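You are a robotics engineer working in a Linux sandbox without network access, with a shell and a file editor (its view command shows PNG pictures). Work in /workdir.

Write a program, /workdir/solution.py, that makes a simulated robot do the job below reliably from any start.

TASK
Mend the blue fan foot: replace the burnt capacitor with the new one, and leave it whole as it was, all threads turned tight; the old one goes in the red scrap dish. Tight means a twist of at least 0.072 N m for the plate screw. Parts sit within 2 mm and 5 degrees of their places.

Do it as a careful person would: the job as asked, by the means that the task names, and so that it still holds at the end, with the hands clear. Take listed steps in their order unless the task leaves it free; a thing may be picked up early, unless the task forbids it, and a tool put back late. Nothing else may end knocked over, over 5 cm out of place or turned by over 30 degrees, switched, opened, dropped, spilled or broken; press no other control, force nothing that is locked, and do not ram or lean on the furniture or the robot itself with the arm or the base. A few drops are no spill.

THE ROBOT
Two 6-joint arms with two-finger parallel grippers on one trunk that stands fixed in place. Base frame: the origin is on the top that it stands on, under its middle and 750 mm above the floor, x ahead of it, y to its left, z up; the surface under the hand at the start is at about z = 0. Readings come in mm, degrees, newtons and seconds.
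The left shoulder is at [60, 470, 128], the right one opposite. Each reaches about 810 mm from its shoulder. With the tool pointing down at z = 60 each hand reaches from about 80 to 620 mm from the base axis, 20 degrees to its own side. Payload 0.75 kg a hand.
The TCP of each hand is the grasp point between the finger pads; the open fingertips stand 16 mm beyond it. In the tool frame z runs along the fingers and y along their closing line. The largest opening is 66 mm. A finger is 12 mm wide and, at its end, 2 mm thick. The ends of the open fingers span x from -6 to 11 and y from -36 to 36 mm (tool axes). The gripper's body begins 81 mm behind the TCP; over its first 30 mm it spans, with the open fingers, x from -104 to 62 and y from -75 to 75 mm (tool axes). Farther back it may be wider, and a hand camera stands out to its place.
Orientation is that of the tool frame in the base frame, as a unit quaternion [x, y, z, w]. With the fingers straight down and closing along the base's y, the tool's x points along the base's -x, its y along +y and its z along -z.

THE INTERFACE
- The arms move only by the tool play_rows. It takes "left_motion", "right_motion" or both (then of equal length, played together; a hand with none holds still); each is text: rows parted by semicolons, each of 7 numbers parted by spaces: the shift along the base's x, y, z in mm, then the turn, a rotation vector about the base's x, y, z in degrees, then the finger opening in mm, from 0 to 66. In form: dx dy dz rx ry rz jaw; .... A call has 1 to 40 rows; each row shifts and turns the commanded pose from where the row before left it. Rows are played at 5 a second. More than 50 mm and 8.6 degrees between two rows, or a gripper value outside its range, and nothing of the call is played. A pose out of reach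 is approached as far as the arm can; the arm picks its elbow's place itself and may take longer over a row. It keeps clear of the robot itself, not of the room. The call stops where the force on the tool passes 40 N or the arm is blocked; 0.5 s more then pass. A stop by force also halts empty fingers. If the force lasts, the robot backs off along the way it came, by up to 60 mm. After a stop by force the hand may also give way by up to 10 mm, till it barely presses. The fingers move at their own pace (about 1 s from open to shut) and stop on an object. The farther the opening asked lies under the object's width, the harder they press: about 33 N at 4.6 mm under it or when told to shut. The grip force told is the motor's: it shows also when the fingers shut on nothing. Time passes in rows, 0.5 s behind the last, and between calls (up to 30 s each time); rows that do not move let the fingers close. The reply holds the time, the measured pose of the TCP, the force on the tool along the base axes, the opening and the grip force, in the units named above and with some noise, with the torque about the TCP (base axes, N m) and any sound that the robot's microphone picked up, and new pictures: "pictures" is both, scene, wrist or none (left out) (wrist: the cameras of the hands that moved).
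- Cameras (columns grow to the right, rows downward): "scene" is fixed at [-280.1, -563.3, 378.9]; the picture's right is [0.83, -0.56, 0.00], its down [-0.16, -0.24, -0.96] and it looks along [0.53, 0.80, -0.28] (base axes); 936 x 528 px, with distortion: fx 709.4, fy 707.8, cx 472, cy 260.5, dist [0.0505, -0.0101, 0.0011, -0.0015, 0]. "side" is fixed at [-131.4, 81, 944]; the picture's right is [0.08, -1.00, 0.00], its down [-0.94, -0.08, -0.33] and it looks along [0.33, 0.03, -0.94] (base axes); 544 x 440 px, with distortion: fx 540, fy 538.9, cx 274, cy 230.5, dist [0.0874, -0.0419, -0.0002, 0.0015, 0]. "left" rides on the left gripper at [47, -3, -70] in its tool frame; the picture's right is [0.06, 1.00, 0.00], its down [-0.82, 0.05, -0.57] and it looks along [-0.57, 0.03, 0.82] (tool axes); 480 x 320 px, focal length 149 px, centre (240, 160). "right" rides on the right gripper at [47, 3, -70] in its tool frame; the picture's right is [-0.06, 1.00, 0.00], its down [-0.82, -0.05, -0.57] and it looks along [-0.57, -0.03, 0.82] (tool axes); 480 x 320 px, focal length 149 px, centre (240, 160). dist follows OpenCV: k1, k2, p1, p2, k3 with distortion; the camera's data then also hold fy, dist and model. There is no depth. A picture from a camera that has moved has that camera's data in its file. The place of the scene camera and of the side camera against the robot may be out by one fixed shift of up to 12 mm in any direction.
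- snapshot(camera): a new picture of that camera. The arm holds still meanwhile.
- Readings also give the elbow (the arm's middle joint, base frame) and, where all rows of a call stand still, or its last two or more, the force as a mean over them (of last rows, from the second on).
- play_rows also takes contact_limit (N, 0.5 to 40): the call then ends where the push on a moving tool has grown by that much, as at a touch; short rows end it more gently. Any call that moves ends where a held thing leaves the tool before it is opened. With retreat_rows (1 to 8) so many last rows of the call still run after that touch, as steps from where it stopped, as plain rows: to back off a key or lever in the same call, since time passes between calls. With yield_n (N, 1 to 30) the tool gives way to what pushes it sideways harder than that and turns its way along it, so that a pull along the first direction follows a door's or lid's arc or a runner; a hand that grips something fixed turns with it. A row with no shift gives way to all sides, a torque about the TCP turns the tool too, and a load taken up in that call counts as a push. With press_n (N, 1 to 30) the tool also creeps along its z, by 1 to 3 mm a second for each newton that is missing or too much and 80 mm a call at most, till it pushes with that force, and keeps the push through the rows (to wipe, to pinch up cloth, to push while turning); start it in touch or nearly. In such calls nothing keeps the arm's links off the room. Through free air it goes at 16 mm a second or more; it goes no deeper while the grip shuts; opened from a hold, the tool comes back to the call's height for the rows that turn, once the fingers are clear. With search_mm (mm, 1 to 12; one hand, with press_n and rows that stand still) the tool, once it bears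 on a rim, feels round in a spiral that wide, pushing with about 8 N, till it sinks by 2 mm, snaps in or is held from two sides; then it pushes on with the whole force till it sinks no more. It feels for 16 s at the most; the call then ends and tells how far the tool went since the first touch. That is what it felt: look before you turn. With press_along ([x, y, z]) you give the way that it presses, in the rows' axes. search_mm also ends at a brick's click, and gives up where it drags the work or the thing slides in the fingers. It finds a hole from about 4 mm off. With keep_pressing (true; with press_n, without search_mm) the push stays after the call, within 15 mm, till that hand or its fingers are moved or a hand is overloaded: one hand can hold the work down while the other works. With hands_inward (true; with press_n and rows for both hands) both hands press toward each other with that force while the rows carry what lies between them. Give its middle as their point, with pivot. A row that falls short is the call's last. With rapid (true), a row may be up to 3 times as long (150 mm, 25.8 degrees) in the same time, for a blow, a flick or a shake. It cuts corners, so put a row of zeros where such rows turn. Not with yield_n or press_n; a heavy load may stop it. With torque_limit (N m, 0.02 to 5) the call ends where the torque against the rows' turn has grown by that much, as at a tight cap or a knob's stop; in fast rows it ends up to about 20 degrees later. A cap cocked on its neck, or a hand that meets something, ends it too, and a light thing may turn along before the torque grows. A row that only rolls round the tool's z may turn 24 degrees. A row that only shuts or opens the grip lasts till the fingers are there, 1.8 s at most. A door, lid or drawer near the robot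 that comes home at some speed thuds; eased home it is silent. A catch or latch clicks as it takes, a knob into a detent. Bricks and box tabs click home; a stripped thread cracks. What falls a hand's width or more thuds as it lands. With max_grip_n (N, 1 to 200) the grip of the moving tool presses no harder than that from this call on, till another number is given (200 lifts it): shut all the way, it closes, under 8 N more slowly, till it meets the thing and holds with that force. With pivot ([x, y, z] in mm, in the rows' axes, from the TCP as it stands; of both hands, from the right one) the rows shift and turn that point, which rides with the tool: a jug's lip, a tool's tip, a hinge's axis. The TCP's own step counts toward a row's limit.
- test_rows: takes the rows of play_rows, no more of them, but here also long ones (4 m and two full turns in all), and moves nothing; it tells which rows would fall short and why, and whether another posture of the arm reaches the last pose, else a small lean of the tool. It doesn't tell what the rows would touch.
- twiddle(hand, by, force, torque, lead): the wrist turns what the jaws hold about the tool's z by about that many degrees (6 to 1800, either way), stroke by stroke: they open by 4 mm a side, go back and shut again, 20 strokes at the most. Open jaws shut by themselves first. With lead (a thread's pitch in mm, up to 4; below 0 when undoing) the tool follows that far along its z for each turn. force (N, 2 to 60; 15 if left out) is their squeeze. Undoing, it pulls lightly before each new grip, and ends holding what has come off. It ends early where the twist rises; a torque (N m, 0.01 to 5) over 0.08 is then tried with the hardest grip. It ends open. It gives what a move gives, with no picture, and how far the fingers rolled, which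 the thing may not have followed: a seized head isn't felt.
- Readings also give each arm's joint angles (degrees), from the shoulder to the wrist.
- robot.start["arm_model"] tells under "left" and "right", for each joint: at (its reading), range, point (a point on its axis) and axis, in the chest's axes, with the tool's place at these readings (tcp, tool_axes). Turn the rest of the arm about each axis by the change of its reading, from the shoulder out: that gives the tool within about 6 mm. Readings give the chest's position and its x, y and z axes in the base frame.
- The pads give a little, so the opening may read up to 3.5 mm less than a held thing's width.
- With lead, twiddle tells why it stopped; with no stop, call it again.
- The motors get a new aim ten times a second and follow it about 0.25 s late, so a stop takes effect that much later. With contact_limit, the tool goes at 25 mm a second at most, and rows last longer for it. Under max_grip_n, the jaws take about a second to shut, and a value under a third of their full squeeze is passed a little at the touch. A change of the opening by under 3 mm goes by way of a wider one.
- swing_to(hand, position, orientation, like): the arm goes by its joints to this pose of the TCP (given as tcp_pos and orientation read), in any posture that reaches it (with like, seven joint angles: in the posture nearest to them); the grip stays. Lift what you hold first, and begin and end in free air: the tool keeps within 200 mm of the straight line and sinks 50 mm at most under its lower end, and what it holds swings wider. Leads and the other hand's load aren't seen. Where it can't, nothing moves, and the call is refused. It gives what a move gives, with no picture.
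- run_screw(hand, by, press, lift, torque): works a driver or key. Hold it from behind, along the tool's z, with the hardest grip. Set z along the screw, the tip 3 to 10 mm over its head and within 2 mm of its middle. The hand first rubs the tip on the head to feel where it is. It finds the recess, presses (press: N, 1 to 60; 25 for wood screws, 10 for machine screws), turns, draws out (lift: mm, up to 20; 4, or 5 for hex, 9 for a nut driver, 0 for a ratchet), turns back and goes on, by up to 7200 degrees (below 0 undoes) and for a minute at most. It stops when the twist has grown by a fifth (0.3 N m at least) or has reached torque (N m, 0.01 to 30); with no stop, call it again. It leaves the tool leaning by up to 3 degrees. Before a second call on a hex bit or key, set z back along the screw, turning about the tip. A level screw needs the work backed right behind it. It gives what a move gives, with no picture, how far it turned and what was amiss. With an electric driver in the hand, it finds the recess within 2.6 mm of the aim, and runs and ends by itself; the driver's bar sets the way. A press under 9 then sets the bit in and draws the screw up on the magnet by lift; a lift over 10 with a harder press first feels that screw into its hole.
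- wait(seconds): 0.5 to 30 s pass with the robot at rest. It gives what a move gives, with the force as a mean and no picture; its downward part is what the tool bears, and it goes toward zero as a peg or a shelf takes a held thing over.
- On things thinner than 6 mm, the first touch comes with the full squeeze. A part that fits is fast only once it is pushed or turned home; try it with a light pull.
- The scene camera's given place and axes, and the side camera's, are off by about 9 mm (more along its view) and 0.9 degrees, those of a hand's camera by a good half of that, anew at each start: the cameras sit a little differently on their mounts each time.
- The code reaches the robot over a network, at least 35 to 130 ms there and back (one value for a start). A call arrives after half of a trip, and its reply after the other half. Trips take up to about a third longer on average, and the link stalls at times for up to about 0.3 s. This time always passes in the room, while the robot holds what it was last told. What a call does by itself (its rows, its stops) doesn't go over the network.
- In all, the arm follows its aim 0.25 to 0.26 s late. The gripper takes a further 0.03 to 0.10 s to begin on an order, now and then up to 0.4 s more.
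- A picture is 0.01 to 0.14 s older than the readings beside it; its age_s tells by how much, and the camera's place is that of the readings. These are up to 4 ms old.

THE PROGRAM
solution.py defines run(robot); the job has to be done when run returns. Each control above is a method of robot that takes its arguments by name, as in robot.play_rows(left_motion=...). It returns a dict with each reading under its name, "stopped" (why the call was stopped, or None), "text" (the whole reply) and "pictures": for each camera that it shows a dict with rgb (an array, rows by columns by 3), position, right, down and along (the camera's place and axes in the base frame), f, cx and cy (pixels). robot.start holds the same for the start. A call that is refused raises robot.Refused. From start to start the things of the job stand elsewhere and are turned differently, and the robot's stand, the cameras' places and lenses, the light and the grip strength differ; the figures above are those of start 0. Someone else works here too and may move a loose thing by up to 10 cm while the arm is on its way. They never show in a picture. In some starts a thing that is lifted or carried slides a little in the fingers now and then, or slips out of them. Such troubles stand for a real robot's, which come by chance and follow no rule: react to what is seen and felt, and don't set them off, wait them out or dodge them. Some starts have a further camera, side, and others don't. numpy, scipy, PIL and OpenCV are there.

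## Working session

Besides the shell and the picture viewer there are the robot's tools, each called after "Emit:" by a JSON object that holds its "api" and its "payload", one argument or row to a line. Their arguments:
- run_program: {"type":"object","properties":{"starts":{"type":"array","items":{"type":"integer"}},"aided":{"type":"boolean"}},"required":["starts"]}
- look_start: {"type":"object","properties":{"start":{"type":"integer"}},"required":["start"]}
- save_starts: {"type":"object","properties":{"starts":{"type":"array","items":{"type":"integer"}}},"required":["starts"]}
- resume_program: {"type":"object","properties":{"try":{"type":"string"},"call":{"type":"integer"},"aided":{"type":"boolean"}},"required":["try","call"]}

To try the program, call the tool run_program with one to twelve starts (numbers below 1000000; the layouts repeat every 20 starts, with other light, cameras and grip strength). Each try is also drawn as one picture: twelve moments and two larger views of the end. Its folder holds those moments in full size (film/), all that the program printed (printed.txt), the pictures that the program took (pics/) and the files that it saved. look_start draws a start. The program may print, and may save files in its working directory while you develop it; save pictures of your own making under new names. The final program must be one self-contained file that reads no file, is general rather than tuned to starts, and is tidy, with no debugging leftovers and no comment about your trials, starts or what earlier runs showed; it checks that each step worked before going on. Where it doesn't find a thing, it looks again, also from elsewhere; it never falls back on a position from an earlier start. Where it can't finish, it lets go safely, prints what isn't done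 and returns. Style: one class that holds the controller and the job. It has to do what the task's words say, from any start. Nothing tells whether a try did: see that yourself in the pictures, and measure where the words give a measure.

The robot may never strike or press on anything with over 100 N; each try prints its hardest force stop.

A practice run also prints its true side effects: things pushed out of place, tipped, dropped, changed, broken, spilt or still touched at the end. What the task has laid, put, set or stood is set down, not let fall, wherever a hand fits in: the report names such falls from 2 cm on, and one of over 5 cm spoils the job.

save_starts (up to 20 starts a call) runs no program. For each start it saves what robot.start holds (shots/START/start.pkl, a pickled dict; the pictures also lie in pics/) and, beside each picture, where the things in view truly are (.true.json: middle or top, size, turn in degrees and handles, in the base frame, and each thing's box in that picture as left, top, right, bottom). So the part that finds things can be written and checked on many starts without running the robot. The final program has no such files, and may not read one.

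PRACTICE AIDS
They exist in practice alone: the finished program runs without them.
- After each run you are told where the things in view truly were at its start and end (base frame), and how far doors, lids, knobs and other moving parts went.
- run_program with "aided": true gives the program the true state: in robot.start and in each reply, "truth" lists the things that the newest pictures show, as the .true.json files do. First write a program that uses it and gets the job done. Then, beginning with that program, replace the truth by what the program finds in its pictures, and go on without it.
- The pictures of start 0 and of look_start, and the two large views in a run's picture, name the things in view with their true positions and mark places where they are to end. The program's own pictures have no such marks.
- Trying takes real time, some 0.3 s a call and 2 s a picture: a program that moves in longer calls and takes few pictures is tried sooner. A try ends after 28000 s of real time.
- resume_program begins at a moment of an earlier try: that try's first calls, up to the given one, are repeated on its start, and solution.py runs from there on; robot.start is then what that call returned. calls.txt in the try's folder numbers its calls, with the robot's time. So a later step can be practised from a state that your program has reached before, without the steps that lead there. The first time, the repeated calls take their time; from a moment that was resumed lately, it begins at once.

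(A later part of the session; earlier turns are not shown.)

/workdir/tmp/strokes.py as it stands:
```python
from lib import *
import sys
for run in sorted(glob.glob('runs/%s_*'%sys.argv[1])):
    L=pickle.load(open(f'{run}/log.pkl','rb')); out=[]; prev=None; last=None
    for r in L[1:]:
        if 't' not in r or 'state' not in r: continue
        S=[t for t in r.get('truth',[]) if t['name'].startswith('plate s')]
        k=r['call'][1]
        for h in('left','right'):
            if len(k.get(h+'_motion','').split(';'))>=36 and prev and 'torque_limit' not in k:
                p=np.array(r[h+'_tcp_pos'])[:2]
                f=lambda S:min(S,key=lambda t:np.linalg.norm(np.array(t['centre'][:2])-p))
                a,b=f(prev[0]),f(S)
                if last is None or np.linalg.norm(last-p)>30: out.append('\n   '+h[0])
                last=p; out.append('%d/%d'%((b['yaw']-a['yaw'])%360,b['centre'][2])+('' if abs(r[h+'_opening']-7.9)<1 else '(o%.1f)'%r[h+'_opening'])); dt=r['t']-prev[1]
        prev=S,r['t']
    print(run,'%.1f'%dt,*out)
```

Emit:
{"api": "run_program", "payload": {
  "starts": [241,243,244,245,246,247,248,250,253,255,256,257],
  "aided": true
}}

```text
start 241: the program ran to its end; ended at 1301 s after 594 calls; force stops 0; side effects: none; picture: runs/035_start241/film.png
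truly, at the start (base frame, mm): bottom plate middle [185.0, 30.0, 55.0], turned -90.0 degrees; new capacitor middle [323.0, -64.0, 13.0], turned 53.0 degrees; plate screw middle [130.0, 85.0, 47.0], turned -90.0 degrees; plate screw middle [240.0, 85.0, 47.0], turned -90.0 degrees; plate screw middle [130.0, -25.0, 47.0], turned -90.0 degrees; plate screw middle [240.0, -25.0, 47.0], turned -90.0 degrees; red scrap dish top [240.0, 176.0, 12.0], turned 151.0 degrees; cross screwdriver middle [255.0, -175.0, 112.0], turned 173.0 degrees; fan foot leaflet middle [472.0, 103.0, 133.0], turned -89.0 degrees; repair tray middle [185.0, 30.0, 42.0], turned -90.0 degrees; blue fan foot middle [185.0, 30.0, 30.0], turned -90.0 degrees; red scrap dish middle [240.0, 176.0, 17.0], turned 151.0 degrees
truly, at the end (base frame, mm): bottom plate middle [186.0, -41.0, 55.0], turned -89.0 degrees; new capacitor middle [186.0, -40.0, 32.0], turned 91.0 degrees; plate screw middle [130.0, 13.0, 47.0], turned 27.0 degrees; plate screw middle [240.0, 16.0, 47.0], turned 52.0 degrees; plate screw middle [130.0, -77.0, 54.0], turned 109.0 degrees; plate screw middle [243.0, -94.0, 47.0], turned -38.0 degrees; red scrap dish top [238.0, 110.0, 12.0], turned 152.0 degrees; blue fan foot middle [186.0, -40.0, 30.0], turned -88.0 degrees; repair tray middle [186.0, -41.0, 42.0], turned -89.0 degrees; cross screwdriver middle [259.0, -244.0, 112.0], turned 165.0 degrees; red scrap dish middle [238.0, 110.0, 17.0], turned 152.0 degrees; fan foot leaflet middle [472.0, 103.0, 133.0], turned -89.0 degrees; blue work shorts middle [391.0, -455.0, 29.0], its own corners (two of the hem, then the upper outer ends) [[356.0, -501.0, 2.0], [453.0, -490.0, 1.0], [458.0, -496.0, 35.0], [391.0,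 -542.0, 1.0]], the middle of its top edge [479.0, -444.0, 55.0], 24% lying open

start 243: the program ran to its end; ended at 1783 s after 855 calls; force stops 0; side effects: none; picture: runs/035_start243/film.png
truly, at the start (base frame, mm): bottom plate middle [185.0, 30.0, 55.0], turned -90.0 degrees; new capacitor middle [340.0, -65.0, 13.0], turned 160.0 degrees; plate screw middle [130.0, 85.0, 47.0], turned -90.0 degrees; plate screw middle [240.0, 85.0, 47.0], turned -90.0 degrees; plate screw middle [130.0, -25.0, 47.0], turned -90.0 degrees; plate screw middle [240.0, -25.0, 47.0], turned -90.0 degrees; red scrap dish top [137.0, 180.0, 12.0], turned 99.0 degrees; cross screwdriver middle [255.0, -175.0, 112.0], turned 173.0 degrees; blue fan foot middle [185.0, 30.0, 30.0], turned -90.0 degrees; repair tray middle [185.0, 30.0, 42.0], turned -90.0 degrees; fan foot leaflet middle [466.0, 115.0, 133.0], turned -90.0 degrees; red scrap dish middle [137.0, 180.0, 17.0], turned 99.0 degrees
truly, at the end (base frame, mm): bottom plate middle [191.0, 34.0, 54.0], turned -89.0 degrees; new capacitor middle [191.0, 35.0, 32.0], turned 91.0 degrees; plate screw middle [135.0, 89.0, 47.0], turned 4.0 degrees; plate screw middle [245.0, 91.0, 47.0], turned -176.0 degrees; plate screw middle [137.0, -21.0, 47.0], turned -20.0 degrees; plate screw middle [247.0, -19.0, 47.0], turned 49.0 degrees; burnt capacitor middle [138.0, 181.0, 25.0], turned -88.0 degrees; red scrap dish top [140.0, 185.0, 12.0], turned 100.0 degrees; cross screwdriver middle [267.0, -167.0, 112.0], turned -165.0 degrees; red scrap dish middle [140.0, 185.0, 17.0], turned 100.0 degrees; blue work shorts middle [391.0, -455.0, 29.0], its own corners (two of the hem, then the upper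 outer ends) [[356.0, -501.0, 2.0], [453.0, -490.0, 1.0], [458.0, -496.0, 35.0], [391.0, -542.0, 1.0]], the middle of its top edge [479.0, -444.0, 55.0], 24% lying open; fan foot leaflet middle [466.0, 115.0, 133.0], turned -90.0 degrees; blue fan foot middle [191.0, 35.0, 30.0], turned -89.0 degrees; repair tray middle [191.0, 34.0, 42.0], turned -89.0 degrees

start 244: the program ran to its end; ended at 735 s after 292 calls; force stops 0; side effects: none; picture: runs/035_start244/film.png
truly, at the start (base frame, mm): bottom plate middle [185.0, 30.0, 55.0], turned -90.0 degrees; new capacitor middle [141.0, -118.0, 21.0], turned -107.0 degrees; plate screw middle [130.0, 85.0, 47.0], turned -90.0 degrees; plate screw middle [240.0, 85.0, 47.0], turned -90.0 degrees; plate screw middle [130.0, -25.0, 47.0], turned -90.0 degrees; plate screw middle [240.0, -25.0, 47.0], turned -90.0 degrees; red scrap dish top [255.0, 215.0, 12.0], turned -90.0 degrees; cross screwdriver middle [257.0, -175.0, 112.0], turned 176.0 degrees; fan foot leaflet middle [440.0, 93.0, 133.0], turned -94.0 degrees; repair tray middle [185.0, 30.0, 42.0], turned -90.0 degrees; blue fan foot middle [185.0, 30.0, 30.0], turned -90.0 degrees; red scrap dish middle [255.0, 215.0, 17.0], turned -90.0 degrees
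truly, at the end (base frame, mm): bottom plate middle [188.0, -39.0, 55.0], turned -89.0 degrees; new capacitor middle [145.0, -188.0, 21.0], turned -107.0 degrees; plate screw middle [132.0, 20.0, 53.0], turned -3.0 degrees; plate screw middle [243.0, 13.0, 53.0], turned 17.0 degrees; plate screw middle [131.0, -93.0, 52.0], turned 55.0 degrees; plate screw middle [244.0, -94.0, 52.0], turned 37.0 degrees; red scrap dish top [254.0, 150.0, 12.0], turned -89.0 degrees; blue fan foot middle [188.0, -40.0, 30.0], turned -89.0 degrees; repair tray middle [187.0, -41.0, 42.0], turned -89.0 degrees; cross screwdriver middle [260.0, -245.0, 112.0], turned 158.0 degrees; red scrap dish middle [254.0, 150.0, 17.0], turned -89.0 degrees; fan foot leaflet middle [440.0, 93.0, 133.0], turned -94.0 degrees; blue work shorts middle [390.0, -455.0, 29.0], its own corners (two of the hem, then the upper outer ends) [[356.0, -501.0, 2.0], [452.0, -490.0, 1.0], [458.0, -496.0, 35.0], [391.0, -542.0, 1.0]], the middle of its top edge [479.0, -444.0, 55.0], 24% lying open

start 245: the program ran to its end; ended at 560 s after 218 calls; force stops 0; side effects: none; picture: runs/035_start245/film.png
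truly, at the start (base frame, mm): bottom plate middle [185.0, 30.0, 55.0], turned -90.0 degrees; new capacitor middle [320.0, -15.0, 13.0], turned -86.0 degrees; plate screw middle [130.0, 85.0, 47.0], turned -90.0 degrees; plate screw middle [240.0, 85.0, 47.0], turned -90.0 degrees; plate screw middle [130.0, -25.0, 47.0], turned -90.0 degrees; plate screw middle [240.0, -25.0, 47.0], turned -90.0 degrees; red scrap dish top [255.0, 215.0, 12.0], turned -90.0 degrees; cross screwdriver middle [257.0, -175.0, 112.0], turned 176.0 degrees; fan foot leaflet middle [459.0, 144.0, 133.0], turned -86.0 degrees; red scrap dish middle [255.0, 215.0, 17.0], turned -90.0 degrees; repair tray middle [185.0, 30.0, 42.0], turned -90.0 degrees; blue fan foot middle [185.0, 30.0, 30.0], turned -90.0 degrees
truly, at the end (base frame, mm): bottom plate middle [186.0, -41.0, 55.0], turned -88.0 degrees; new capacitor middle [320.0, -15.0, 13.0], turned -86.0 degrees; plate screw middle [129.0, 13.0, 52.0], turned 5.0 degrees; plate screw middle [239.0, 18.0, 52.0], turned 51.0 degrees; plate screw middle [141.0, -72.0, 54.0], turned -149.0 degrees; plate screw middle [244.0, -93.0, 52.0], turned 50.0 degrees; red scrap dish top [252.0, 151.0, 12.0], turned -88.0 degrees; blue fan foot middle [186.0, -40.0, 30.0], turned -87.0 degrees; repair tray middle [186.0, -40.0, 42.0], turned -89.0 degrees; cross screwdriver middle [262.0, -244.0, 112.0], turned 158.0 degrees; red scrap dish middle [252.0, 151.0, 17.0], turned -88.0 degrees; fan foot leaflet middle [459.0, 144.0, 133.0], turned -86.0 degrees; blue work shorts middle [391.0, -455.0, 29.0], its own corners (two of the hem, then the upper outer ends) [[356.0, -501.0, 2.0], [453.0, -490.0, 1.0], [458.0, -496.0, 35.0], [391.0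, -542.0, 1.0]], the middle of its top edge [479.0, -444.0, 55.0], 24% lying open

start 246: the program ran to its end; ended at 1527 s after 691 calls; force stops 0; side effects: none; picture: runs/035_start246/film.png
truly, at the start (base frame, mm): bottom plate middle [185.0, 30.0, 55.0], turned -90.0 degrees; new capacitor middle [337.0, 8.0, 13.0], turned 95.0 degrees; plate screw middle [130.0, 85.0, 47.0], turned -90.0 degrees; plate screw middle [240.0, 85.0, 47.0], turned -90.0 degrees; plate screw middle [130.0, -25.0, 47.0], turned -90.0 degrees; plate screw middle [240.0, -25.0, 47.0], turned -90.0 degrees; red scrap dish top [218.0, 185.0, 12.0], turned 9.0 degrees; cross screwdriver middle [257.0, -175.0, 112.0], turned 176.0 degrees; blue fan foot middle [185.0, 30.0, 30.0], turned -90.0 degrees; repair tray middle [185.0, 30.0, 42.0], turned -90.0 degrees; fan foot leaflet middle [470.0, 69.0, 133.0], turned -90.0 degrees; red scrap dish middle [218.0, 185.0, 17.0], turned 9.0 degrees
truly, at the end (base frame, mm): bottom plate middle [185.0, 29.0, 54.0], turned -91.0 degrees; new capacitor middle [185.0, 30.0, 32.0], turned 90.0 degrees; plate screw middle [131.0, 86.0, 47.0], turned 9.0 degrees; plate screw middle [241.0, 85.0, 47.0], turned 32.0 degrees; plate screw middle [129.0, -24.0, 47.0], turned -8.0 degrees; plate screw middle [239.0, -25.0, 47.0], turned 4.0 degrees; burnt capacitor middle [216.0, 184.0, 25.0], turned -90.0 degrees; red scrap dish top [218.0, 187.0, 12.0], turned 9.0 degrees; cross screwdriver middle [253.0, -174.0, 112.0], turned -168.0 degrees; red scrap dish middle [218.0, 187.0, 17.0], turned 9.0 degrees; blue work shorts middle [391.0, -455.0, 29.0], its own corners (two of the hem, then the upper outer ends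) [[356.0, -501.0, 2.0], [453.0, -490.0, 1.0], [458.0, -496.0, 35.0], [391.0, -542.0, 1.0]], the middle of its top edge [479.0, -444.0, 55.0], 24% lying open; blue fan foot middle [185.0, 30.0, 30.0], turned -91.0 degrees; repair tray middle [184.0, 30.0, 42.0], turned -91.0 degrees; fan foot leaflet middle [470.0, 69.0, 133.0], turned -90.0 degrees

start 247: the program ran to its end; ended at 783 s after 323 calls; force stops 0; side effects: none; picture: runs/035_start247/film.png
truly, at the start (base frame, mm): bottom plate middle [185.0, 80.0, 55.0], turned -90.0 degrees; new capacitor middle [248.0, -62.0, 21.0], turned -102.0 degrees; plate screw middle [240.0, 25.0, 47.0], turned -90.0 degrees; red scrap dish top [255.0, 265.0, 12.0], turned -90.0 degrees; blue work shorts middle [390.0, -405.0, 29.0], its own corners (two of the hem, then the upper outer ends) [[356.0, -451.0, 2.0], [452.0, -440.0, 1.0], [458.0, -446.0, 35.0], [391.0, -492.0, 1.0]], the middle of its top edge [479.0, -394.0, 55.0], 24% lying open; red scrap dish middle [255.0, 265.0, 17.0], turned -90.0 degrees; fan foot leaflet middle [444.0, 173.0, 133.0], turned -91.0 degrees; cross screwdriver middle [257.0, -125.0, 112.0], turned 176.0 degrees; blue fan foot middle [185.0, 80.0, 30.0], turned -90.0 degrees; repair tray middle [185.0, 80.0, 42.0], turned -90.0 degrees
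truly, at the end (base frame, mm): bottom plate middle [87.0, 197.0, 20.0], turned -89.0 degrees; new capacitor middle [186.0, -35.0, 32.0], turned -89.0 degrees; plate screw middle [143.0, 142.0, 15.0], turned 24.0 degrees; burnt capacitor middle [261.0, 154.0, 25.0], turned -89.0 degrees; red scrap dish top [254.0, 157.0, 12.0], turned -89.0 degrees; blue fan foot middle [186.0, -35.0, 30.0], turned -89.0 degrees; repair tray middle [187.0, -34.0, 42.0], turned -89.0 degrees; red scrap dish middle [254.0, 157.0, 17.0], turned -89.0 degrees; cross screwdriver middle [261.0, -239.0, 112.0], turned 160.0 degrees; fan foot leaflet middle [444.0, 173.0, 133.0], turned -91.0 degrees; blue work shorts middle [390.0, -405.0, 29.0], its own corners (two of the hem, then the upper outer ends) [[356.0, -451.0, 2.0], [452.0, -440.0, 1.0], [458.0, -446.0, 35.0], [391.0, -492.0, 1.0]], the middle of its top edge [479.0, -394.0, 55.0], 24% lying open

start 248: the program ran to its end; ended at 814 s after 350 calls; force stops 0; side effects: rp new is still touched; picture: runs/035_start248/film.png
truly, at the start (base frame, mm): bottom plate middle [185.0, 80.0, 55.0], turned -90.0 degrees; new capacitor middle [183.0, -119.0, 21.0], turned 70.0 degrees; plate screw middle [130.0, 135.0, 47.0], turned -90.0 degrees; plate screw middle [240.0, 135.0, 47.0], turned -90.0 degrees; plate screw middle [130.0, 25.0, 47.0], turned -90.0 degrees; plate screw middle [240.0, 25.0, 47.0], turned -90.0 degrees; red scrap dish top [217.0, 218.0, 12.0], turned 5.0 degrees; blue work shorts middle [390.0, -405.0, 29.0], its own corners (two of the hem, then the upper outer ends) [[356.0, -451.0, 2.0], [452.0, -440.0, 1.0], [458.0, -446.0, 35.0], [391.0, -492.0, 1.0]], the middle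 of its top edge [479.0, -394.0, 55.0], 24% lying open; fan foot leaflet middle [473.0, 156.0, 133.0], turned -78.0 degrees; red scrap dish middle [217.0, 218.0, 17.0], turned 5.0 degrees; cross screwdriver middle [257.0, -125.0, 112.0], turned 176.0 degrees
truly, at the end (base frame, mm): bottom plate middle [79.0, 191.0, 20.0], turned -88.0 degrees; new capacitor middle [178.0, -259.0, 94.0], turned 63.0 degrees; plate screw middle [22.0, 244.0, 12.0], turned 37.0 degrees; plate screw middle [131.0, 248.0, 12.0], turned 23.0 degrees; plate screw middle [27.0, 134.0, 12.0], turned 40.0 degrees; plate screw middle [135.0, 137.0, 15.0], turned 18.0 degrees; burnt capacitor middle [215.0, 107.0, 25.0], turned -89.0 degrees; red scrap dish top [216.0, 110.0, 12.0], turned 6.0 degrees; cross screwdriver middle [258.0, -240.0, 112.0], turned 162.0 degrees; repair tray middle [185.0, -36.0, 42.0], turned -89.0 degrees; blue fan foot middle [185.0, -36.0, 30.0], turned -88.0 degrees; blue work shorts middle [390.0, -405.0, 29.0], its own corners (two of the hem, then the upper outer ends) [[356.0, -451.0, 2.0], [452.0, -440.0, 1.0], [458.0, -446.0, 35.0], [391.0, -492.0, 1.0]], the middle of its top edge [479.0, -394.0, 55.0], 24% lying open; red scrap dish middle [216.0, 110.0, 17.0], turned 6.0 degrees; fan foot leaflet middle [473.0, 156.0, 133.0], turned -78.0 degrees

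start 250: the program ran to its end; ended at 1226 s after 524 calls; force stops 0; side effects: none; picture: runs/035_start250/film.png
truly, at the start (base frame, mm): bottom plate middle [185.0, 30.0, 55.0], turned -90.0 degrees; new capacitor middle [174.0, -180.0, 21.0], turned 84.0 degrees; plate screw middle [240.0, 85.0, 47.0], turned -90.0 degrees; plate screw middle [240.0, -25.0, 47.0], turned -90.0 degrees; red scrap dish top [228.0, 177.0, 12.0], turned 156.0 degrees; blue work shorts middle [390.0, -455.0, 29.0], its own corners (two of the hem, then the upper outer ends) [[356.0, -501.0, 2.0], [452.0, -490.0, 1.0], [458.0, -496.0, 35.0], [391.0, -542.0, 1.0]], the middle of its top edge [479.0, -444.0, 55.0], 24% lying open; fan foot leaflet middle [447.0, 140.0, 133.0], turned -96.0 degrees; cross screwdriver middle [257.0, -175.0, 112.0], turned 176.0 degrees; red scrap dish middle [228.0, 177.0, 17.0], turned 156.0 degrees; blue fan foot middle [185.0, 30.0, 30.0], turned -90.0 degrees; repair tray middle [185.0, 30.0, 42.0], turned -90.0 degrees
truly, at the end (base frame, mm): bottom plate middle [187.0, -35.0, 55.0], turned -89.0 degrees; new capacitor middle [187.0, -34.0, 32.0], turned 90.0 degrees; plate screw middle [135.0, 21.0, 54.0], turned 175.0 degrees; plate screw middle [129.0, -78.0, 54.0], turned -43.0 degrees; plate screw middle [243.0, -88.0, 47.0], turned -25.0 degrees; burnt capacitor middle [232.0, 120.0, 25.0], turned -89.0 degrees; red scrap dish top [227.0, 118.0, 12.0], turned 157.0 degrees; blue fan foot middle [187.0, -34.0, 30.0], turned -89.0 degrees; repair tray middle [187.0, -34.0, 42.0], turned -89.0 degrees; cross screwdriver middle [262.0, -238.0, 112.0], turned 176.0 degrees; red scrap dish middle [227.0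, 118.0, 17.0], turned 157.0 degrees; fan foot leaflet middle [447.0, 140.0, 133.0], turned -96.0 degrees

start 253: the program ran to its end; ended at 722 s after 289 calls; force stops 0; side effects: none; picture: runs/035_start253/film.png
truly, at the start (base frame, mm): bottom plate middle [185.0, 80.0, 55.0], turned -90.0 degrees; new capacitor middle [145.0, 205.0, 21.0], turned -57.0 degrees; plate screw middle [240.0, 135.0, 47.0], turned -90.0 degrees; plate screw middle [240.0, 25.0, 47.0], turned -90.0 degrees; red scrap dish top [255.0, 265.0, 12.0], turned -90.0 degrees; blue work shorts middle [390.0, -405.0, 29.0], its own corners (two of the hem, then the upper outer ends) [[356.0, -451.0, 2.0], [452.0, -440.0, 1.0], [458.0, -446.0, 35.0], [391.0, -492.0, 1.0]], the middle of its top edge [479.0, -394.0, 55.0], 24% lying open; fan foot leaflet middle [463.0, 240.0, 133.0], turned -99.0 degrees; red scrap dish middle [255.0, 265.0, 17.0], turned -90.0 degrees; cross screwdriver middle [257.0, -125.0, 112.0], turned 176.0 degrees
truly, at the end (base frame, mm): bottom plate middle [81.0, 194.0, 20.0], turned -89.0 degrees; new capacitor middle [143.0, 94.0, 21.0], turned -57.0 degrees; plate screw middle [25.0, 246.0, 12.0], turned -158.0 degrees; plate screw middle [135.0, 250.0, 12.0], turned 49.0 degrees; burnt capacitor middle [249.0, 154.0, 25.0], turned -89.0 degrees; red scrap dish top [251.0, 157.0, 12.0], turned -88.0 degrees; cross screwdriver middle [261.0, -238.0, 112.0], turned 159.0 degrees; red scrap dish middle [251.0, 157.0, 17.0], turned -88.0 degrees; fan foot leaflet middle [463.0, 240.0, 133.0], turned -99.0 degrees; blue work shorts middle [390.0, -405.0, 29.0], its own corners (two of the hem, then the upper outer ends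) [[356.0, -451.0, 2.0], [452.0, -440.0, 1.0], [458.0, -446.0, 35.0], [391.0, -492.0, 1.0]], the middle of its top edge [479.0, -394.0, 55.0], 24% lying open; blue fan foot middle [185.0, -35.0, 30.0], turned -88.0 degrees; repair tray middle [185.0, -35.0, 42.0], turned -89.0 degrees

start 255: the program ran to its end; ended at 1504 s after 710 calls; force stops 0; side effects: none; picture: runs/035_start255/film.png
truly, at the start (base frame, mm): bottom plate middle [185.0, 30.0, 55.0], turned -90.0 degrees; new capacitor middle [240.0, -94.0, 21.0], turned -45.0 degrees; plate screw middle [130.0, 85.0, 47.0], turned -90.0 degrees; plate screw middle [240.0, 85.0, 47.0], turned -90.0 degrees; plate screw middle [130.0, -25.0, 47.0], turned -90.0 degrees; plate screw middle [240.0, -25.0, 47.0], turned -90.0 degrees; red scrap dish top [216.0, 181.0, 12.0], turned -53.0 degrees; cross screwdriver middle [257.0, -175.0, 112.0], turned 176.0 degrees; repair tray middle [185.0, 30.0, 42.0], turned -90.0 degrees; blue fan foot middle [185.0, 30.0, 30.0], turned -90.0 degrees; fan foot leaflet middle [457.0, 202.0, 133.0], turned -91.0 degrees; red scrap dish middle [216.0, 181.0, 17.0], turned -53.0 degrees
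truly, at the end (base frame, mm): bottom plate middle [183.0, 32.0, 54.0], turned -90.0 degrees; new capacitor middle [183.0, 33.0, 32.0], turned -90.0 degrees; plate screw middle [128.0, 88.0, 47.0], turned 31.0 degrees; plate screw middle [238.0, 88.0, 47.0], turned 11.0 degrees; plate screw middle [128.0, -22.0, 47.0], turned 25.0 degrees; plate screw middle [238.0, -22.0, 47.0], turned 7.0 degrees; burnt capacitor middle [216.0, 181.0, 25.0], turned -89.0 degrees; red scrap dish top [214.0, 186.0, 12.0], turned -53.0 degrees; cross screwdriver middle [254.0, -171.0, 112.0], turned -166.0 degrees; red scrap dish middle [214.0, 186.0, 17.0], turned -53.0 degrees; blue work shorts middle [391.0, -455.0, 29.0], its own corners (two of the hem, then the upper outer ends) [[356.0, -501.0, 2.0], [453.0, -490.0, 1.0], [458.0, -496.0, 35.0], [391.0, -542.0, 1.0]], the middle of its top edge [479.0, -444.0, 55.0], 24% lying open; fan foot leaflet middle [457.0, 202.0, 133.0], turned -91.0 degrees; blue fan foot middle [183.0, 33.0, 30.0], turned -90.0 degrees; repair tray middle [183.0, 33.0, 42.0], turned -90.0 degrees

start 256: the program ran to its end; ended at 1529 s after 685 calls; force stops 0; side effects: none; picture: runs/035_start256/film.png
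truly, at the start (base frame, mm): bottom plate middle [185.0, 30.0, 55.0], turned -90.0 degrees; new capacitor middle [326.0, -61.0, 13.0], turned 153.0 degrees; plate screw middle [130.0, 85.0, 47.0], turned -90.0 degrees; plate screw middle [240.0, 85.0, 47.0], turned -90.0 degrees; plate screw middle [130.0, -25.0, 47.0], turned -90.0 degrees; plate screw middle [240.0, -25.0, 47.0], turned -90.0 degrees; red scrap dish top [144.0, 170.0, 12.0], turned -178.0 degrees; cross screwdriver middle [257.0, -175.0, 112.0], turned 176.0 degrees; blue fan foot middle [185.0, 30.0, 30.0], turned -90.0 degrees; fan foot leaflet middle [469.0, 47.0, 133.0], turned -92.0 degrees; repair tray middle [185.0, 30.0, 42.0], turned -90.0 degrees; red scrap dish middle [144.0, 170.0, 17.0], turned -178.0 degrees
truly, at the end (base frame, mm): bottom plate middle [186.0, 23.0, 54.0], turned -90.0 degrees; new capacitor middle [185.0, 23.0, 32.0], turned 90.0 degrees; plate screw middle [130.0, 78.0, 47.0], turned 16.0 degrees; plate screw middle [240.0, 78.0, 47.0], turned -22.0 degrees; plate screw middle [130.0, -32.0, 47.0], turned -122.0 degrees; plate screw middle [240.0, -32.0, 47.0], turned -15.0 degrees; burnt capacitor middle [139.0, 162.0, 25.0], turned -87.0 degrees; red scrap dish top [144.0, 164.0, 12.0], turned -178.0 degrees; cross screwdriver middle [257.0, -180.0, 112.0], turned 179.0 degrees; red scrap dish middle [144.0, 164.0, 17.0], turned -178.0 degrees; blue work shorts middle [391.0, -455.0, 29.0], its own corners (two of the hem, then the upper outer ends) [[356.0, -501.0, 2.0], [453.0, -490.0, 1.0], [458.0, -496.0, 35.0], [391.0, -542.0, 1.0]], the middle of its top edge [479.0, -444.0, 55.0], 24% lying open; blue fan foot middle [185.0, 23.0, 30.0], turned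 -90.0 degrees; repair tray middle [185.0, 22.0, 42.0], turned -90.0 degrees; fan foot leaflet middle [469.0, 47.0, 133.0], turned -92.0 degrees

start 257: the program ran to its end; ended at 1421 s after 617 calls; force stops 0; side effects: none; picture: runs/035_start257/film.png
truly, at the start (base frame, mm): bottom plate middle [185.0, 30.0, 55.0], turned -90.0 degrees; new capacitor middle [150.0, -100.0, 21.0], turned -143.0 degrees; plate screw middle [130.0, 85.0, 47.0], turned -90.0 degrees; plate screw middle [240.0, 85.0, 47.0], turned -90.0 degrees; plate screw middle [130.0, -25.0, 47.0], turned -90.0 degrees; plate screw middle [240.0, -25.0, 47.0], turned -90.0 degrees; red scrap dish top [255.0, 215.0, 12.0], turned -90.0 degrees; cross screwdriver middle [257.0, -175.0, 112.0], turned 176.0 degrees; fan foot leaflet middle [450.0, 13.0, 133.0], turned -87.0 degrees; blue fan foot middle [185.0, 30.0, 30.0], turned -90.0 degrees; repair tray middle [185.0, 30.0, 42.0], turned -90.0 degrees; red scrap dish middle [255.0, 215.0, 17.0], turned -90.0 degrees
truly, at the end (base frame, mm): bottom plate middle [184.0, -38.0, 64.0], turned -89.0 degrees; new capacitor middle [183.0, -40.0, 41.0], turned -89.0 degrees; plate screw middle [127.0, 15.0, 49.0], turned -175.0 degrees; plate screw middle [237.0, 17.0, 49.0], turned 26.0 degrees; plate screw middle [129.0, -94.0, 63.0], turned -127.0 degrees; plate screw middle [239.0, -92.0, 63.0], turned 45.0 degrees; burnt capacitor middle [242.0, 157.0, 25.0], turned -88.0 degrees; red scrap dish top [250.0, 157.0, 12.0], turned -88.0 degrees; blue fan foot middle [183.0, -40.0, 39.0], turned -89.0 degrees; repair tray middle [184.0, -35.0, 42.0], turned -89.0 degrees; cross screwdriver middle [259.0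, -239.0, 112.0], turned 161.0 degrees; red scrap dish middle [250.0, 157.0, 17.0], turned -88.0 degrees; fan foot leaflet middle [450.0, 13.0, 133.0], turned -87.0 degrees
```

```bash
cd /workdir; for d in runs/035_*; do echo "== $d"; grep -E "FAIL|weight|rim |level|left the tool" $d/dbg.txt | cut -c1-200; done; ./py tmp/strokes.py 035 | cut -c1-200
```

```text
== runs/035_start241
#51 level 66.98134648065067 None bottom  186 -40 55 y-89 t0
weight [-1.10  1.20 -2.20] blue fa 186 -43 30 y-89 t0
#187 rim 0.48505107
#437 level 66.91130186186749 66.98134648065067 bottom  185 -43 55 y-88 t0
  ! 519 play_rows ['stopped in row 19 (right hand): the held thing left the tool; the commanded pose is now the measured one']
FAIL pinch_screw:817 < spin_screws:832 < run_screws_in:1178 < main:1260 RuntimeError: a screw's head can't be gripped
== runs/035_start243
#54 level 64.89608073378906 None bottom  186 -36 55 y-89 t0
weight [-0.50  4.20 -3.00] blue fa 187 -35 30 y-90 t0
#205 rim 0.49708286
#466 level 65.39674379622619 64.89608073378906 bottom  187 -36 55 y-89 t0
  ! 532 play_rows ['stopped in row 18 (right hand): the held thing left the tool; the commanded pose is now the measured one']
  ! 549 play_rows ['stopped in row 18 (right hand): the held thing left the tool; the commanded pose is now the measured one']
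  ! 564 play_rows ['stopped in row 18 (right hand): the held thing left the tool; the commanded pose is now the measured one']
  ! 580 play_rows ['stopped in row 16 (right hand): the held thing left the tool; the commanded pose is now the measured one']
  ! 617 play_rows ['stopped in row 18 (right hand): the held thing left the tool; the commanded pose is now the measured one']
  ! 633 play_rows ['stopped in row 17 (right hand): the held thing left the tool; the commanded pose is now the measured one']
  ! 648 play_rows ['stopped in row 17 (right hand): the held thing left the tool; the commanded pose is now the measured one']
  ! 663 play_rows ['stopped in row 17 (right hand): the held thing left the tool; the commanded pose is now the measured one']
  ! 679 play_rows ['stopped in row 16 (right hand): the held thing left the tool; the commanded pose is now the measured one']
== runs/035_start244
#54 level 70.08674302316737 None bottom  188 -41 55 y-89 t0
  ! 71 play_rows ['stopped in row 15 (left hand): the held thing left the tool; the commanded pose is now the measured one']
weight [ 0.30  2.80 -4.00] blue fa 187 -41 30 y-89 t0
FAIL pinch_screw:817 < spin_screws:832 < take_plate_off:883 < main:1260 RuntimeError: a screw's head can't be gripped
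== runs/035_start245
#52 level 64.70194819730182 None bottom  187 -39 55 y-89 t0
FAIL pinch_screw:817 < spin_screws:832 < undo_screws:1174 < main:1260 RuntimeError: a screw's head can't be gripped
== runs/035_start246
#56 level 68.79684498223054 None bottom  186 -38 55 y-89 t0
  ! 69 play_rows ['stopped in row 15 (left hand): the held thing left the tool; the commanded pose is now the measured one']
weight [-1.30  3.10 -2.50] blue fa 187 -40 30 y-88 t0
#203 rim 0.52162343
#449 level 68.60827307979059 68.79684498223054 bottom  186 -40 55 y-88 t0
  ! 492 play_rows ['stopped in row 17 (left hand): the held thing left the tool; the commanded pose is now the measured one']
== runs/035_start247
#57 level 68.8053554997228 None bottom  186 -34 55 y-89 t0
weight [-1.00  4.10 -2.40] blue fa 186 -34 30 y-89 t0
#209 rim 0.5188245
FAIL require:42 < move:413 < move:1239 < park:694 < use:701 < put_plate_back:893 < main:1260 RuntimeError: a pose is out of the right arm's reach
== runs/035_start248
#61 level 66.31454171034324 None bottom  185 -35 55 y-89 t0
weight [ 0.00  0.60 -2.40] blue fa 185 -36 30 y-88 t0
#198 rim 0.5447685
FAIL require:42 < move:413 < move:1239 < travel:433 < fit_new_capacitor:1053 < main:1260 RuntimeError: a pose is out of the right arm's reach
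== runs/035_start250
#55 level 66.00345410060424 None bottom  186 -38 55 y-89 t0
  ! 71 play_rows ['stopped in row 40 (left hand): the held thing left the tool; the commanded pose is now the measured one']
weight [-0.90  5.40 -2.80] blue fa 187 -36 30 y-90 t0
#209 rim 0.50700706
#382 level 65.90575209384076 66.00345410060424 bottom  187 -36 55 y-89 t0
  ! 448 play_rows ['stopped in row 14 (right hand): the held thing left the tool; the commanded pose is now the measured one']
FAIL pinch_screw:817 < spin_screws:832 < run_screws_in:1178 < main:1260 RuntimeError: a screw's head can't be gripped
== runs/035_start253
#59 level 64.38789300762215 None bottom  186 -34 55 y-89 t0
weight [-0.50  2.00 -2.80] blue fa 185 -35 30 y-89 t0
#191 rim 0.5561086
FAIL pick_capacitor:1047 < fit_new_capacitor:1050 < main:1260 RuntimeError: the new capacitor isn't found
== runs/035_start255
#55 level 67.49708976082391 None bottom  185 -35 55 y-89 t0
weight [-0.10  3.40 -2.70] blue fa 184 -34 30 y-89 t0
#189 rim 0.57741135
#463 level 67.79283104106196 67.49708976082391 bottom  185 -34 55 y-89 t0
== runs/035_start256
#56 level 66.08904354406798 None bottom  187 -35 55 y-89 t0
weight [-0.80  4.70 -3.20] blue fa 187 -34 30 y-88 t0
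#193 rim 0.5114192
#372 level 65.8920273646541 66.08904354406798 bottom  187 -34 55 y-88 t0
  ! 434 play_rows ['stopped in row 40 (right hand): the held thing left the tool; the commanded pose is now the measured one']
  ! 452 play_rows ['stopped in row 20 (right hand): the held thing left the tool; the commanded pose is now the measured one']
  ! 488 play_rows ['stopped in row 18 (right hand): the held thing left the tool; the commanded pose is now the measured one']
== runs/035_start257
#55 level 60.89848165102609 None bottom  185 -34 55 y-89 t0
  ! 113 play_rows ['stopped in row 17 (left hand): the held thing left the tool; the commanded pose is now the measured one']
weight [-1.30  3.80 -3.00] blue fa 185 -35 30 y-89 t0
#219 rim 0.377415
#464 level 61.10101132174236 60.89848165102609 bottom  185 -36 55 y-88 t0
  ! 530 play_rows ['stopped in row 18 (right hand): the held thing left the tool; the commanded pose is now the measured one']
  ! 546 play_rows ['stopped in row 35 (right hand): the held thing left the tool; the commanded pose is now the measured one']
  ! 601 play_rows ['stopped in row 16 (right hand): the held thing left the tool; the commanded pose is now the measured one']
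FAIL inspect:740 < pinch_screw:812 < spin_screws:832 < run_screws_in:1178 < main:1260 RuntimeError: the fan foot isn't seen in its place
runs/035_start241 9.4 
   l 10/48 17/49 20/49 16/50 11/51 20/52 28/52 37/52 
   l 18/48 16/49 14/49 13/50 17/51 17/52 16/52 19/52 
   r 14/48 17/49 16/49 13/51 14/52 12/54 19/55 346/52 
   r 10/48 14/49 16/50 16/51 15/51 14/54 9/52 10/53 
   l 358/52 359/52 0/51 1/50 347/49 352/48 352/47 
   l 353/51 353/52 350/52 346/50 347/50 24/48 353/47 
   r 345/51 345/50 344/49 344/48 347/48 51/47(o5.1) 355/47 2/47(o0.0) 358/47
runs/035_start243 9.8 
   l 29/48 19/49 181/49(o0.0) 17/50 17/51 11/52 20/52 18/52 14/52 
   l 14/48 1/49 17/49 19/50 17/51 19/52 23/52 27/52 
   r 15/48 17/49 16/50 17/51 15/52 17/54 66/54 20/53 
   r 18/48 17/49 14/50 17/51 18/51 16/52 7/53 4/52 
   l 347/51 345/52 345/50 351/50 343/49 46/47 356/47 
   l 345/51 348/52 343/51 352/50 348/49 36/48 357/47 
   r 350/51 343/51 346/49 1/48 2/48 33/47 2/47(o0.0) 345/47(o0.0) 359/47(o0.0) 0/47(o0.0) 355/47 
   r 347/51 349/50 343/49 342/48 346/48 49/47 0/47(o0.0) 359/47(o0.0) 0/47(o0.0) 0/47(o0.0) 359/47(o0.0) 355/47
runs/035_start244 9.4 
   l 20/48 357/49 263/49 11/50 40/50(o0.0) 16/51 17/52 17/52 24/52 
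   l 13/48 14/49 17/49 15/50 14/51 16/52 13/52 13/52 
   r 15/48 16/49 12/50 14/50 11/52 13/53 28/54 17/53 
   r 12/48 17/49 14/49 11/50 16/51 17/54 28/53 21/53 
   l 347/52 234/52 175/53
runs/035_start245 9.3 
   l 19/48 15/49 16/49 14/50 16/51 17/52 17/52 24/52 
   l 22/48 20/49 6/49 8/50 357/51 1/52 22/52 13/52 
   r 11/48 13/49 15/50 15/51 14/52 14/54 32/54 20/53 
   r 9/48 9/49 9/49 15/50 14/53 14/54 229/54(o0.0)
runs/035_start246 9.4 
   l 2/47(o0.0) 14/48 11/49 11/50 18/50 352/51 3/52 25/52 29/52 
   l 16/48 14/49 15/49 12/50 15/51 18/52 20/52 16/52 
   r 12/48 16/49 16/49 16/50 16/52 13/52 14/52 19/52 
   r 15/48 15/49 14/50 12/50 13/52 14/52 12/52 16/53 
   l 347/52 354/51 350/50 348/49 350/50 37/48 355/47 
   l 348/51 347/50 348/51 346/49 350/49 46/47 358/47(o0.0) 355/47 
   r 346/51 340/50 350/49 0/48 346/48 44/47 357/47 
   r 344/51 344/50 348/49 343/48 343/48 63/47 357/47
runs/035_start247 9.5 
   l 253/48(o0.0) 17/48 13/49 29/50 356/51 1/52 18/52 15/52 13/52 
   l 13/48 15/49 15/49 18/50 13/51 17/52 8/52 16/52 
   r 16/48 15/49 12/49 11/50 16/51 13/52 16/53 12/52 
   r 16/48 13/49 15/50 11/50 14/52 15/52 20/53 18/54
runs/035_start248 9.5 
   l 13/48 357/49 15/49 18/50 16/51 15/52 19/52 17/52 
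   l 13/48 13/49 16/49 17/50 15/51 16/52 16/52 18/52 
   r 14/48 17/49 15/49 15/50 15/52 15/54 20/54 9/54 
   r 10/48 12/49 15/49 16/51 18/52 14/54 23/55 38/54
runs/035_start250 9.5 
   l 12/48 15/49 311/49(o0.0) 19/50 14/51 16/52 16/52 8/52 11/52 
   l 17/48 4/49 16/49 14/50 16/51 13/52 14/52 16/52 
   r 16/48 15/49 14/49 14/50 14/51 13/52 6/54 10/54 
   r 14/48 16/49 15/49 14/50 15/51 14/53 12/52 15/52 
   l 347/52 349/51 347/52 347/49 347/49 42/47 355/47 
   l 107/56 346/56 16/56 29/56 0/55 356/54 19/54 
   r 343/51 351/50 344/49 344/48 346/48 46/47 353/47(o0.0) 359/47
runs/035_start253 9.7 
   l 21/48 16/49 18/49 15/50 16/51 15/52 12/52 16/52 
   l 17/48 353/49 4/49 356/50 215/51 7/51 29/52 30/52 
   r 14/48 17/49 15/50 12/50 15/52 15/54 21/53 18/54 
   r 14/48 16/49 15/49 14/50 14/52 13/53 10/52 9/53
runs/035_start255 9.8 
   l 13/48 1/49 14/49 19/50 13/51 17/52 15/52 22/52 
   l 17/48 16/49 18/49 15/50 18/51 15/52 19/52 31/52 
   r 13/48 16/49 15/50 14/52 15/53 14/53 17/54 27/54 
   r 12/48 15/49 15/49 4/50 13/52 12/53 72/53 3/53 
   l 349/52 346/52 349/51 345/50 351/49 39/47 355/47 
   l 344/51 347/52 347/51 347/50 346/49 46/47 353/47 
   r 347/51 346/50 339/49 0/48 0/48 32/47 359/47 
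   r 344/51 347/50 344/49 342/48 349/48 54/47(o6.6) 355/47
runs/035_start256 9.5 
   l 10/48 15/49 15/49 14/50 16/51 18/52 9/52 17/52 
   l 15/48 16/49 18/49 13/50 15/51 16/52 28/52 31/52 
   r 12/48 16/49 16/49 13/50 13/51 15/53 18/53 20/53 
   r 15/48 16/49 12/50 15/52 16/52 16/53 16/54 273/53 
   l 350/51 347/52 349/50 348/49 346/48 44/47 356/47 
   l 349/51 349/51 343/50 346/50 348/48 42/47 358/47 
   r 343/51 344/50 344/50 345/49 345/48 66/47(o0.0) 356/47 0/47(o0.0) 358/47 
   r 353/51 346/50 343/49 343/48 341/48 58/47 359/47(o0.0) 357/47
runs/035_start257 4.6 
   l 14/48 13/49 16/49 17/50 25/51 21/52 17/52 20/52 
   l 16/48 15/49 18/49 14/50 14/51 15/52 16/52 185/52(o3.6) 304/52(o0.0) 358/52 
   r 12/48 13/49 17/49 16/51 15/51 15/54 22/54 39/53 
   r 11/48 16/49 15/50 13/51 14/52 14/54 252/53 17/52 
   l 348/51 346/52 349/51 346/49 354/48 42/47 354/47 
   l 350/52 345/53 346/51 344/50 348/49 49/47 354/47 
   r 345/51 349/50 346/49 347/48 340/48 58/47 3/47(o0.0) 359/47(o0.0) 357/47 
   r 350/51 345/50 344/49 345/48 344/48 59/47(o3.6) 354/47 359/47(o0.0)
```

```bash
cd /workdir && for s in 241 243 255 257; do echo == $s; grep -E "PROBE|load" runs/035_start$s/dbg.txt | tail -6| sed 's/plate s//g; s/ y-\?[0-9]* t/ t/g' | cut -c1-200; done; for s in 241 250 246; do echo == $s; grep -E "^sink" runs/035_start$s/dbg.txt | tail -14 | sed 's/plate s//g; s/ y-\?[0-9]* t/ t/g' | cut -c1-200; done
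```

```text
== 241
#327 load 0.83 [-0.07  0.03 -0.67 -0.05  0.41 -0.01]
#329 load 0.80 [ 0.11 -0.00 -0.04  0.02  0.03 -0.03]
PROBE (2, 0) [ 1.49  1.06 56.41]  129 11 55 t8 |  239 16 55 t12 |  135 -97 55 t0 |  243 -95 55 t12 | blue fa 186 -42 30 t0
PROBE (-2, 0) [-2.69  0.63 58.77]  125 11 56 t0 |  235 15 55 t0 |  129 -99 56 t0 |  239 -95 55 t0 | blue fa 186 -42 30 t0
PROBE (0, 2) [ 0.40  2.02 55.78]  129 12 53 t1 |  238 16 55 t11 |  132 -98 55 t34 |  242 -94 55 t11 | blue fa 186 -42 30 t0
PROBE (0, -2) [-0.47 -1.87 57.39]  128 10 55 t24 |  238 14 55 t22 |  131 -102 55 t1 |  241 -98 56 t1 | blue fa 185 -41 30 t0
== 243
#346 load 0.76 [ 1.05 -0.09 -0.09  0.12 -0.07 -0.07]
#348 load 0.78 [ 0.07 -0.06 -0.09  0.07  0.13 -0.06]
PROBE (2, 0) [ 2.22 -0.88 57.91]  134 17 55 t0 |  242 20 55 t1 |  136 -92 55 t4 |  246 -91 56 t1 | blue fa 187 -35 30 t0
PROBE (-2, 0) [-1.01 -0.97 63.62]  129 19 60 t1 |  239 20 59 t1 |  132 -92 62 t1 |  243 -91 61 t1 | blue fa 187 -35 30 t0
PROBE (0, 2) [-0.21  1.75 60.34]  130 21 57 t0 |  239 23 57 t0 |  133 -89 58 t0 |  243 -88 58 t0 | blue fa 187 -35 30 t0
PROBE (0, -2) [-0.94 -0.41 57.79]  131 19 53 t1 |  240 21 55 t13 |  133 -91 56 t1 |  243 -90 56 t1 | blue fa 187 -35 30 t0
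== 255
#358 load 0.88 [-0.73  0.11 -0.61 -0.11 -0.06  0.02]
#360 load 0.86 [-0.12  0.01  0.08  0.00  0.22 -0.04]
PROBE (2, 0) [ 1.81  1.28 57.69]  129 20 54 t1 |  240 23 56 t1 |  132 -90 55 t13 |  243 -85 55 t1 | blue fa 185 -34 30 t0
PROBE (-2, 0) [-2.53 -1.91 63.11]  125 16 59 t1 |  235 20 59 t1 |  128 -94 61 t1 |  239 -89 61 t1 | blue fa 185 -34 30 t0
PROBE (0, 2) [-0.74  3.73 55.92]  128 22 55 t18 |  238 25 54 t21 |  130 -88 55 t4 |  241 -84 55 t0 | blue fa 185 -34 30 t0
PROBE (0, -2) [-0.27 -3.28 59.20]  129 17 55 t2 |  239 18 55 t1 |  131 -96 58 t2 |  242 -91 58 t2 | blue fa 185 -34 30 t0
== 257
#360 load 0.56 [ 0.34 -0.07 -0.86  0.10 -0.21 -0.07]
#362 load 0.70 [-0.88 -0.04  0.14  0.06  0.47 -0.08]
PROBE (2, 0) [ 1.98  0.19 57.54]  131 17 55 t2 |  239 22 55 t0 |  135 -93 55 t3 |  243 -89 55 t6 | blue fa 185 -35 30 t0
PROBE (-2, 0) [-1.79 -1.61 64.13]  127 16 61 t1 |  235 20 60 t1 |  129 -94 62 t1 |  238 -90 61 t1 | blue fa 185 -35 30 t0
PROBE (0, 2) [-0.25  1.61 60.38]  128 19 58 t1 |  237 23 56 t1 |  131 -91 59 t1 |  240 -87 56 t1 | blue fa 185 -35 30 t0
PROBE (0, -2) [ 0.06 -0.46 62.08]  129 17 58 t1 |  237 21 60 t1 |  131 -93 59 t1 |  240 -89 60 t1 | blue fa 185 -35 30 t0
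== 241
sink [  0.80  -1.10 -12.44   0.91   0.08   0.07] [-0.20  3.00 -3.10]  128 12 59 t1 |  239 16 59 t1 |  131 -99 61 t1 |  241 -95 62 t1
sink [ -0.12   0.24 -12.50   1.26   0.32   0.09] [-1.20  2.20 -2.90]  129 11 58 t2 |  240 14 59 t2 |  132 -100 61 t2 |  242 -97 62 t2
sink [ -0.20   1.54 -12.65   1.59   0.40   0.11] [ 0.50 -0.60 -1.60]  129 10 58 t2 |  240 13 59 t2 |  132 -101 62 t2 |  242 -98 63 t2
sink [ -0.11   1.47 -12.55   1.60   0.40   0.12] [ 0.40 -2.80 -3.20]  129 10 58 t2 |  240 13 59 t2 |  132 -101 62 t2 |  242 -98 63 t2
sink [  0.05   0.84 -12.58   1.37   0.43   0.15] [ 0.20 -1.50 -1.20]  129 11 58 t2 |  240 14 59 t2 |  131 -100 61 t2 |  242 -97 62 t2
sink [  0.27  -0.51 -12.32   1.07   0.28  -0.15] [ 0.00 -0.20 -2.00]  128 12 58 t1 |  239 15 59 t1 |  131 -99 61 t1 |  241 -96 62 t1
sink [  0.05  -0.18 -12.00   1.12   0.37  -0.13] [ 0.90 -2.20 -1.30]  129 11 58 t2 |  239 15 59 t2 |  131 -100 61 t2 |  242 -96 62 t2
sink [ -0.04   0.23 -11.79   1.22   0.40  -0.12] [ 0.10 -0.60  0.20]  129 11 58 t2 |  239 15 59 t2 |  132 -100 61 t2 |  242 -96 62 t2
sink [ 0.42 -1.68 -8.69  0.53  0.26 -0.12] [-0.70  2.90 -2.30]  128 13 55 t1 |  239 17 56 t1 |  131 -98 57 t1 |  241 -94 58 t1
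sink [-0.38 -0.23 -6.65  0.90  0.45 -0.10] [-0.10  0.20 -1.20]  129 12 53 t6 |  239 14 54 t1 |  132 -100 55 t2 |  242 -96 56 t1
sink [-0.37 -0.14 -6.46  0.90  0.45 -0.10] [ 0.20  2.60 -0.30]  129 12 53 t6 |  239 14 54 t1 |  132 -100 55 t3 |  242 -96 56 t1
sink [ 0.15 -0.96 -2.53  0.33  0.27  0.11] [-0.50  4.70 -2.40]  129 12 52 t0 |  239 15 52 t0 |  131 -97 54 t26 |  241 -95 52 t0
sink [ 0.36 -1.10 -1.35  0.21  0.23  0.15] [-1.00  4.00 -1.80]  129 12 52 t0 |  239 15 52 t0 |  131 -97 54 t33 |  241 -95 52 t0
sink [ 0.12  1.03 -0.50  0.67  0.33  0.16] [0.50 1.80 0.80]  129 11 52 t0 |  239 14 52 t0 |  131 -98 54 t40 |  242 -96 52 t0
== 250
sink [ -0.45  -0.47 -11.20  -0.26   0.92   0.06] [ 1.70 -3.80 -2.90]  132 17 58 t1 |  241 21 60 t1
sink [ -0.86  -0.06 -11.08  -0.10   0.96   0.04] [ 0.60 -4.40 -0.80]  132 17 58 t1 |  241 21 60 t1
sink [ -0.27  -1.14 -11.29  -0.38   0.87   0.06] [ 0.00 -0.20 -1.60]  132 18 58 t1 |  241 22 60 t1
sink [  0.34   0.75 -11.35   0.10   0.71   0.03] [ 0.50 -1.90 -1.70]  131 16 58 t1 |  240 20 60 t1
sink [  0.53   0.78 -11.26   0.11   0.69   0.04] [ 0.40 -1.80 -1.40]  131 16 58 t1 |  240 20 59 t1
sink [ -0.02   0.47 -10.86   0.06   0.84   0.06] [-0.50 -1.30 -1.00]  132 16 57 t1 |  241 20 59 t1
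sink [  0.28  -1.43 -10.50  -0.44   0.75   0.05] [-0.60  3.50 -2.30]  131 18 58 t1 |  240 22 59 t1
sink [  0.30  -0.31 -10.48  -0.16   0.72   0.04] [ 0.30  2.20 -1.30]  131 17 58 t1 |  240 21 59 t1
sink [ 0.50 -0.31 -8.79 -0.27  0.69  0.05] [ 0.00  1.70 -2.10]  131 17 56 t1 |  240 21 58 t1
sink [ 0.11  1.03 -7.78 -0.03  0.78  0.06] [-0.40  1.50 -1.60]  132 16 55 t4 |  241 20 56 t1
sink [ 0.13  0.88 -6.38 -0.17  0.72  0.05] [-0.50  0.60 -2.30]  131 18 55 t14 |  241 20 55 t1
sink [-0.86 -0.60 -3.43 -0.75  0.98 -0.24] [-0.80  3.10 -1.50]  131 19 54 t26 |  241 21 53 t1
sink [-0.73 -0.68 -2.24 -0.84  0.88 -0.29] [ 0.30  1.90 -1.30]  131 20 53 t30 |  241 21 52 t0
sink [ 0.34 -0.63 -1.42 -0.87  0.59  0.05] [-0.10  2.10 -1.40]  131 20 53 t36 |  241 21 52 t0
== 246
sink [  0.04  -0.74 -12.26   0.16  -0.34   0.05] [-0.10  0.30 -2.20]  129 13 60 t1 |  240 17 60 t1 |  135 -95 61 t1 |  244 -91 61 t1
sink [ -0.06  -0.65 -12.26   0.18  -0.34   0.11] [ 0.00 -0.80 -1.20]  129 13 60 t1 |  240 16 60 t1 |  135 -95 61 t1 |  244 -91 61 t1
sink [ -0.23  -0.22 -12.26   0.29  -0.34   0.09] [ 0.40 -1.50 -2.10]  130 13 60 t1 |  240 16 60 t1 |  135 -96 61 t1 |  244 -92 61 t1
sink [ -0.41   0.46 -11.87   0.50  -0.28   0.09] [ 0.70 -1.90 -1.50]  130 12 59 t1 |  240 15 59 t1 |  135 -97 61 t1 |  244 -92 61 t1
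sink [  0.27  -0.53 -10.86   0.29  -0.38   0.02] [-0.30 -0.10 -1.20]  129 13 58 t1 |  240 16 58 t1 |  135 -96 60 t1 |  244 -91 60 t1
sink [  0.35  -0.97 -11.06   0.14  -0.40   0.02] [-0.90  4.50 -2.90]  129 13 59 t1 |  240 17 58 t1 |  135 -95 60 t1 |  244 -91 60 t1
sink [  0.19  -0.71 -10.16   0.12  -0.43   0.00] [-1.50  4.20 -2.00]  129 13 58 t1 |  240 17 58 t1 |  135 -95 59 t1 |  244 -91 59 t1
sink [-0.17  0.01 -8.34  0.13 -0.42 -0.01] [-1.20  4.20 -2.20]  130 13 56 t1 |  240 16 56 t1 |  135 -96 57 t1 |  244 -92 57 t1
sink [-0.51  0.98 -7.45  0.28 -0.42 -0.03] [-1.30  2.90 -2.10]  130 12 55 t1 |  240 15 55 t1 |  135 -97 57 t1 |  244 -93 56 t1
sink [-0.69  1.84 -7.37  0.48 -0.34 -0.01] [ 0.00  0.70 -1.30]  130 11 55 t2 |  241 15 55 t1 |  136 -98 57 t1 |  245 -93 56 t1
sink [-0.23 -0.08 -5.44 -0.13 -0.51 -0.02] [-1.70  1.30 -2.10]  131 13 53 t0 |  240 17 53 t0 |  135 -96 54 t0 |  244 -94 54 t0
sink [-0.32  0.03 -5.22 -0.09 -0.50 -0.02] [-0.50 -0.10 -0.70]  131 13 53 t0 |  240 16 53 t0 |  135 -97 54 t1 |  244 -94 53 t0
sink [-0.21  0.32 -3.12 -0.15 -0.52 -0.04] [ 0.40 -0.90  0.10]  130 13 52 t0 |  240 16 52 t0 |  134 -97 52 t0 |  244 -94 52 t0
sink [ 0.92  0.01 -2.43 -0.26 -0.96 -0.04] [-0.70  1.60  0.10]  130 13 52 t0 |  240 16 52 t0 |  134 -97 52 t0 |  244 -94 52 t0
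```

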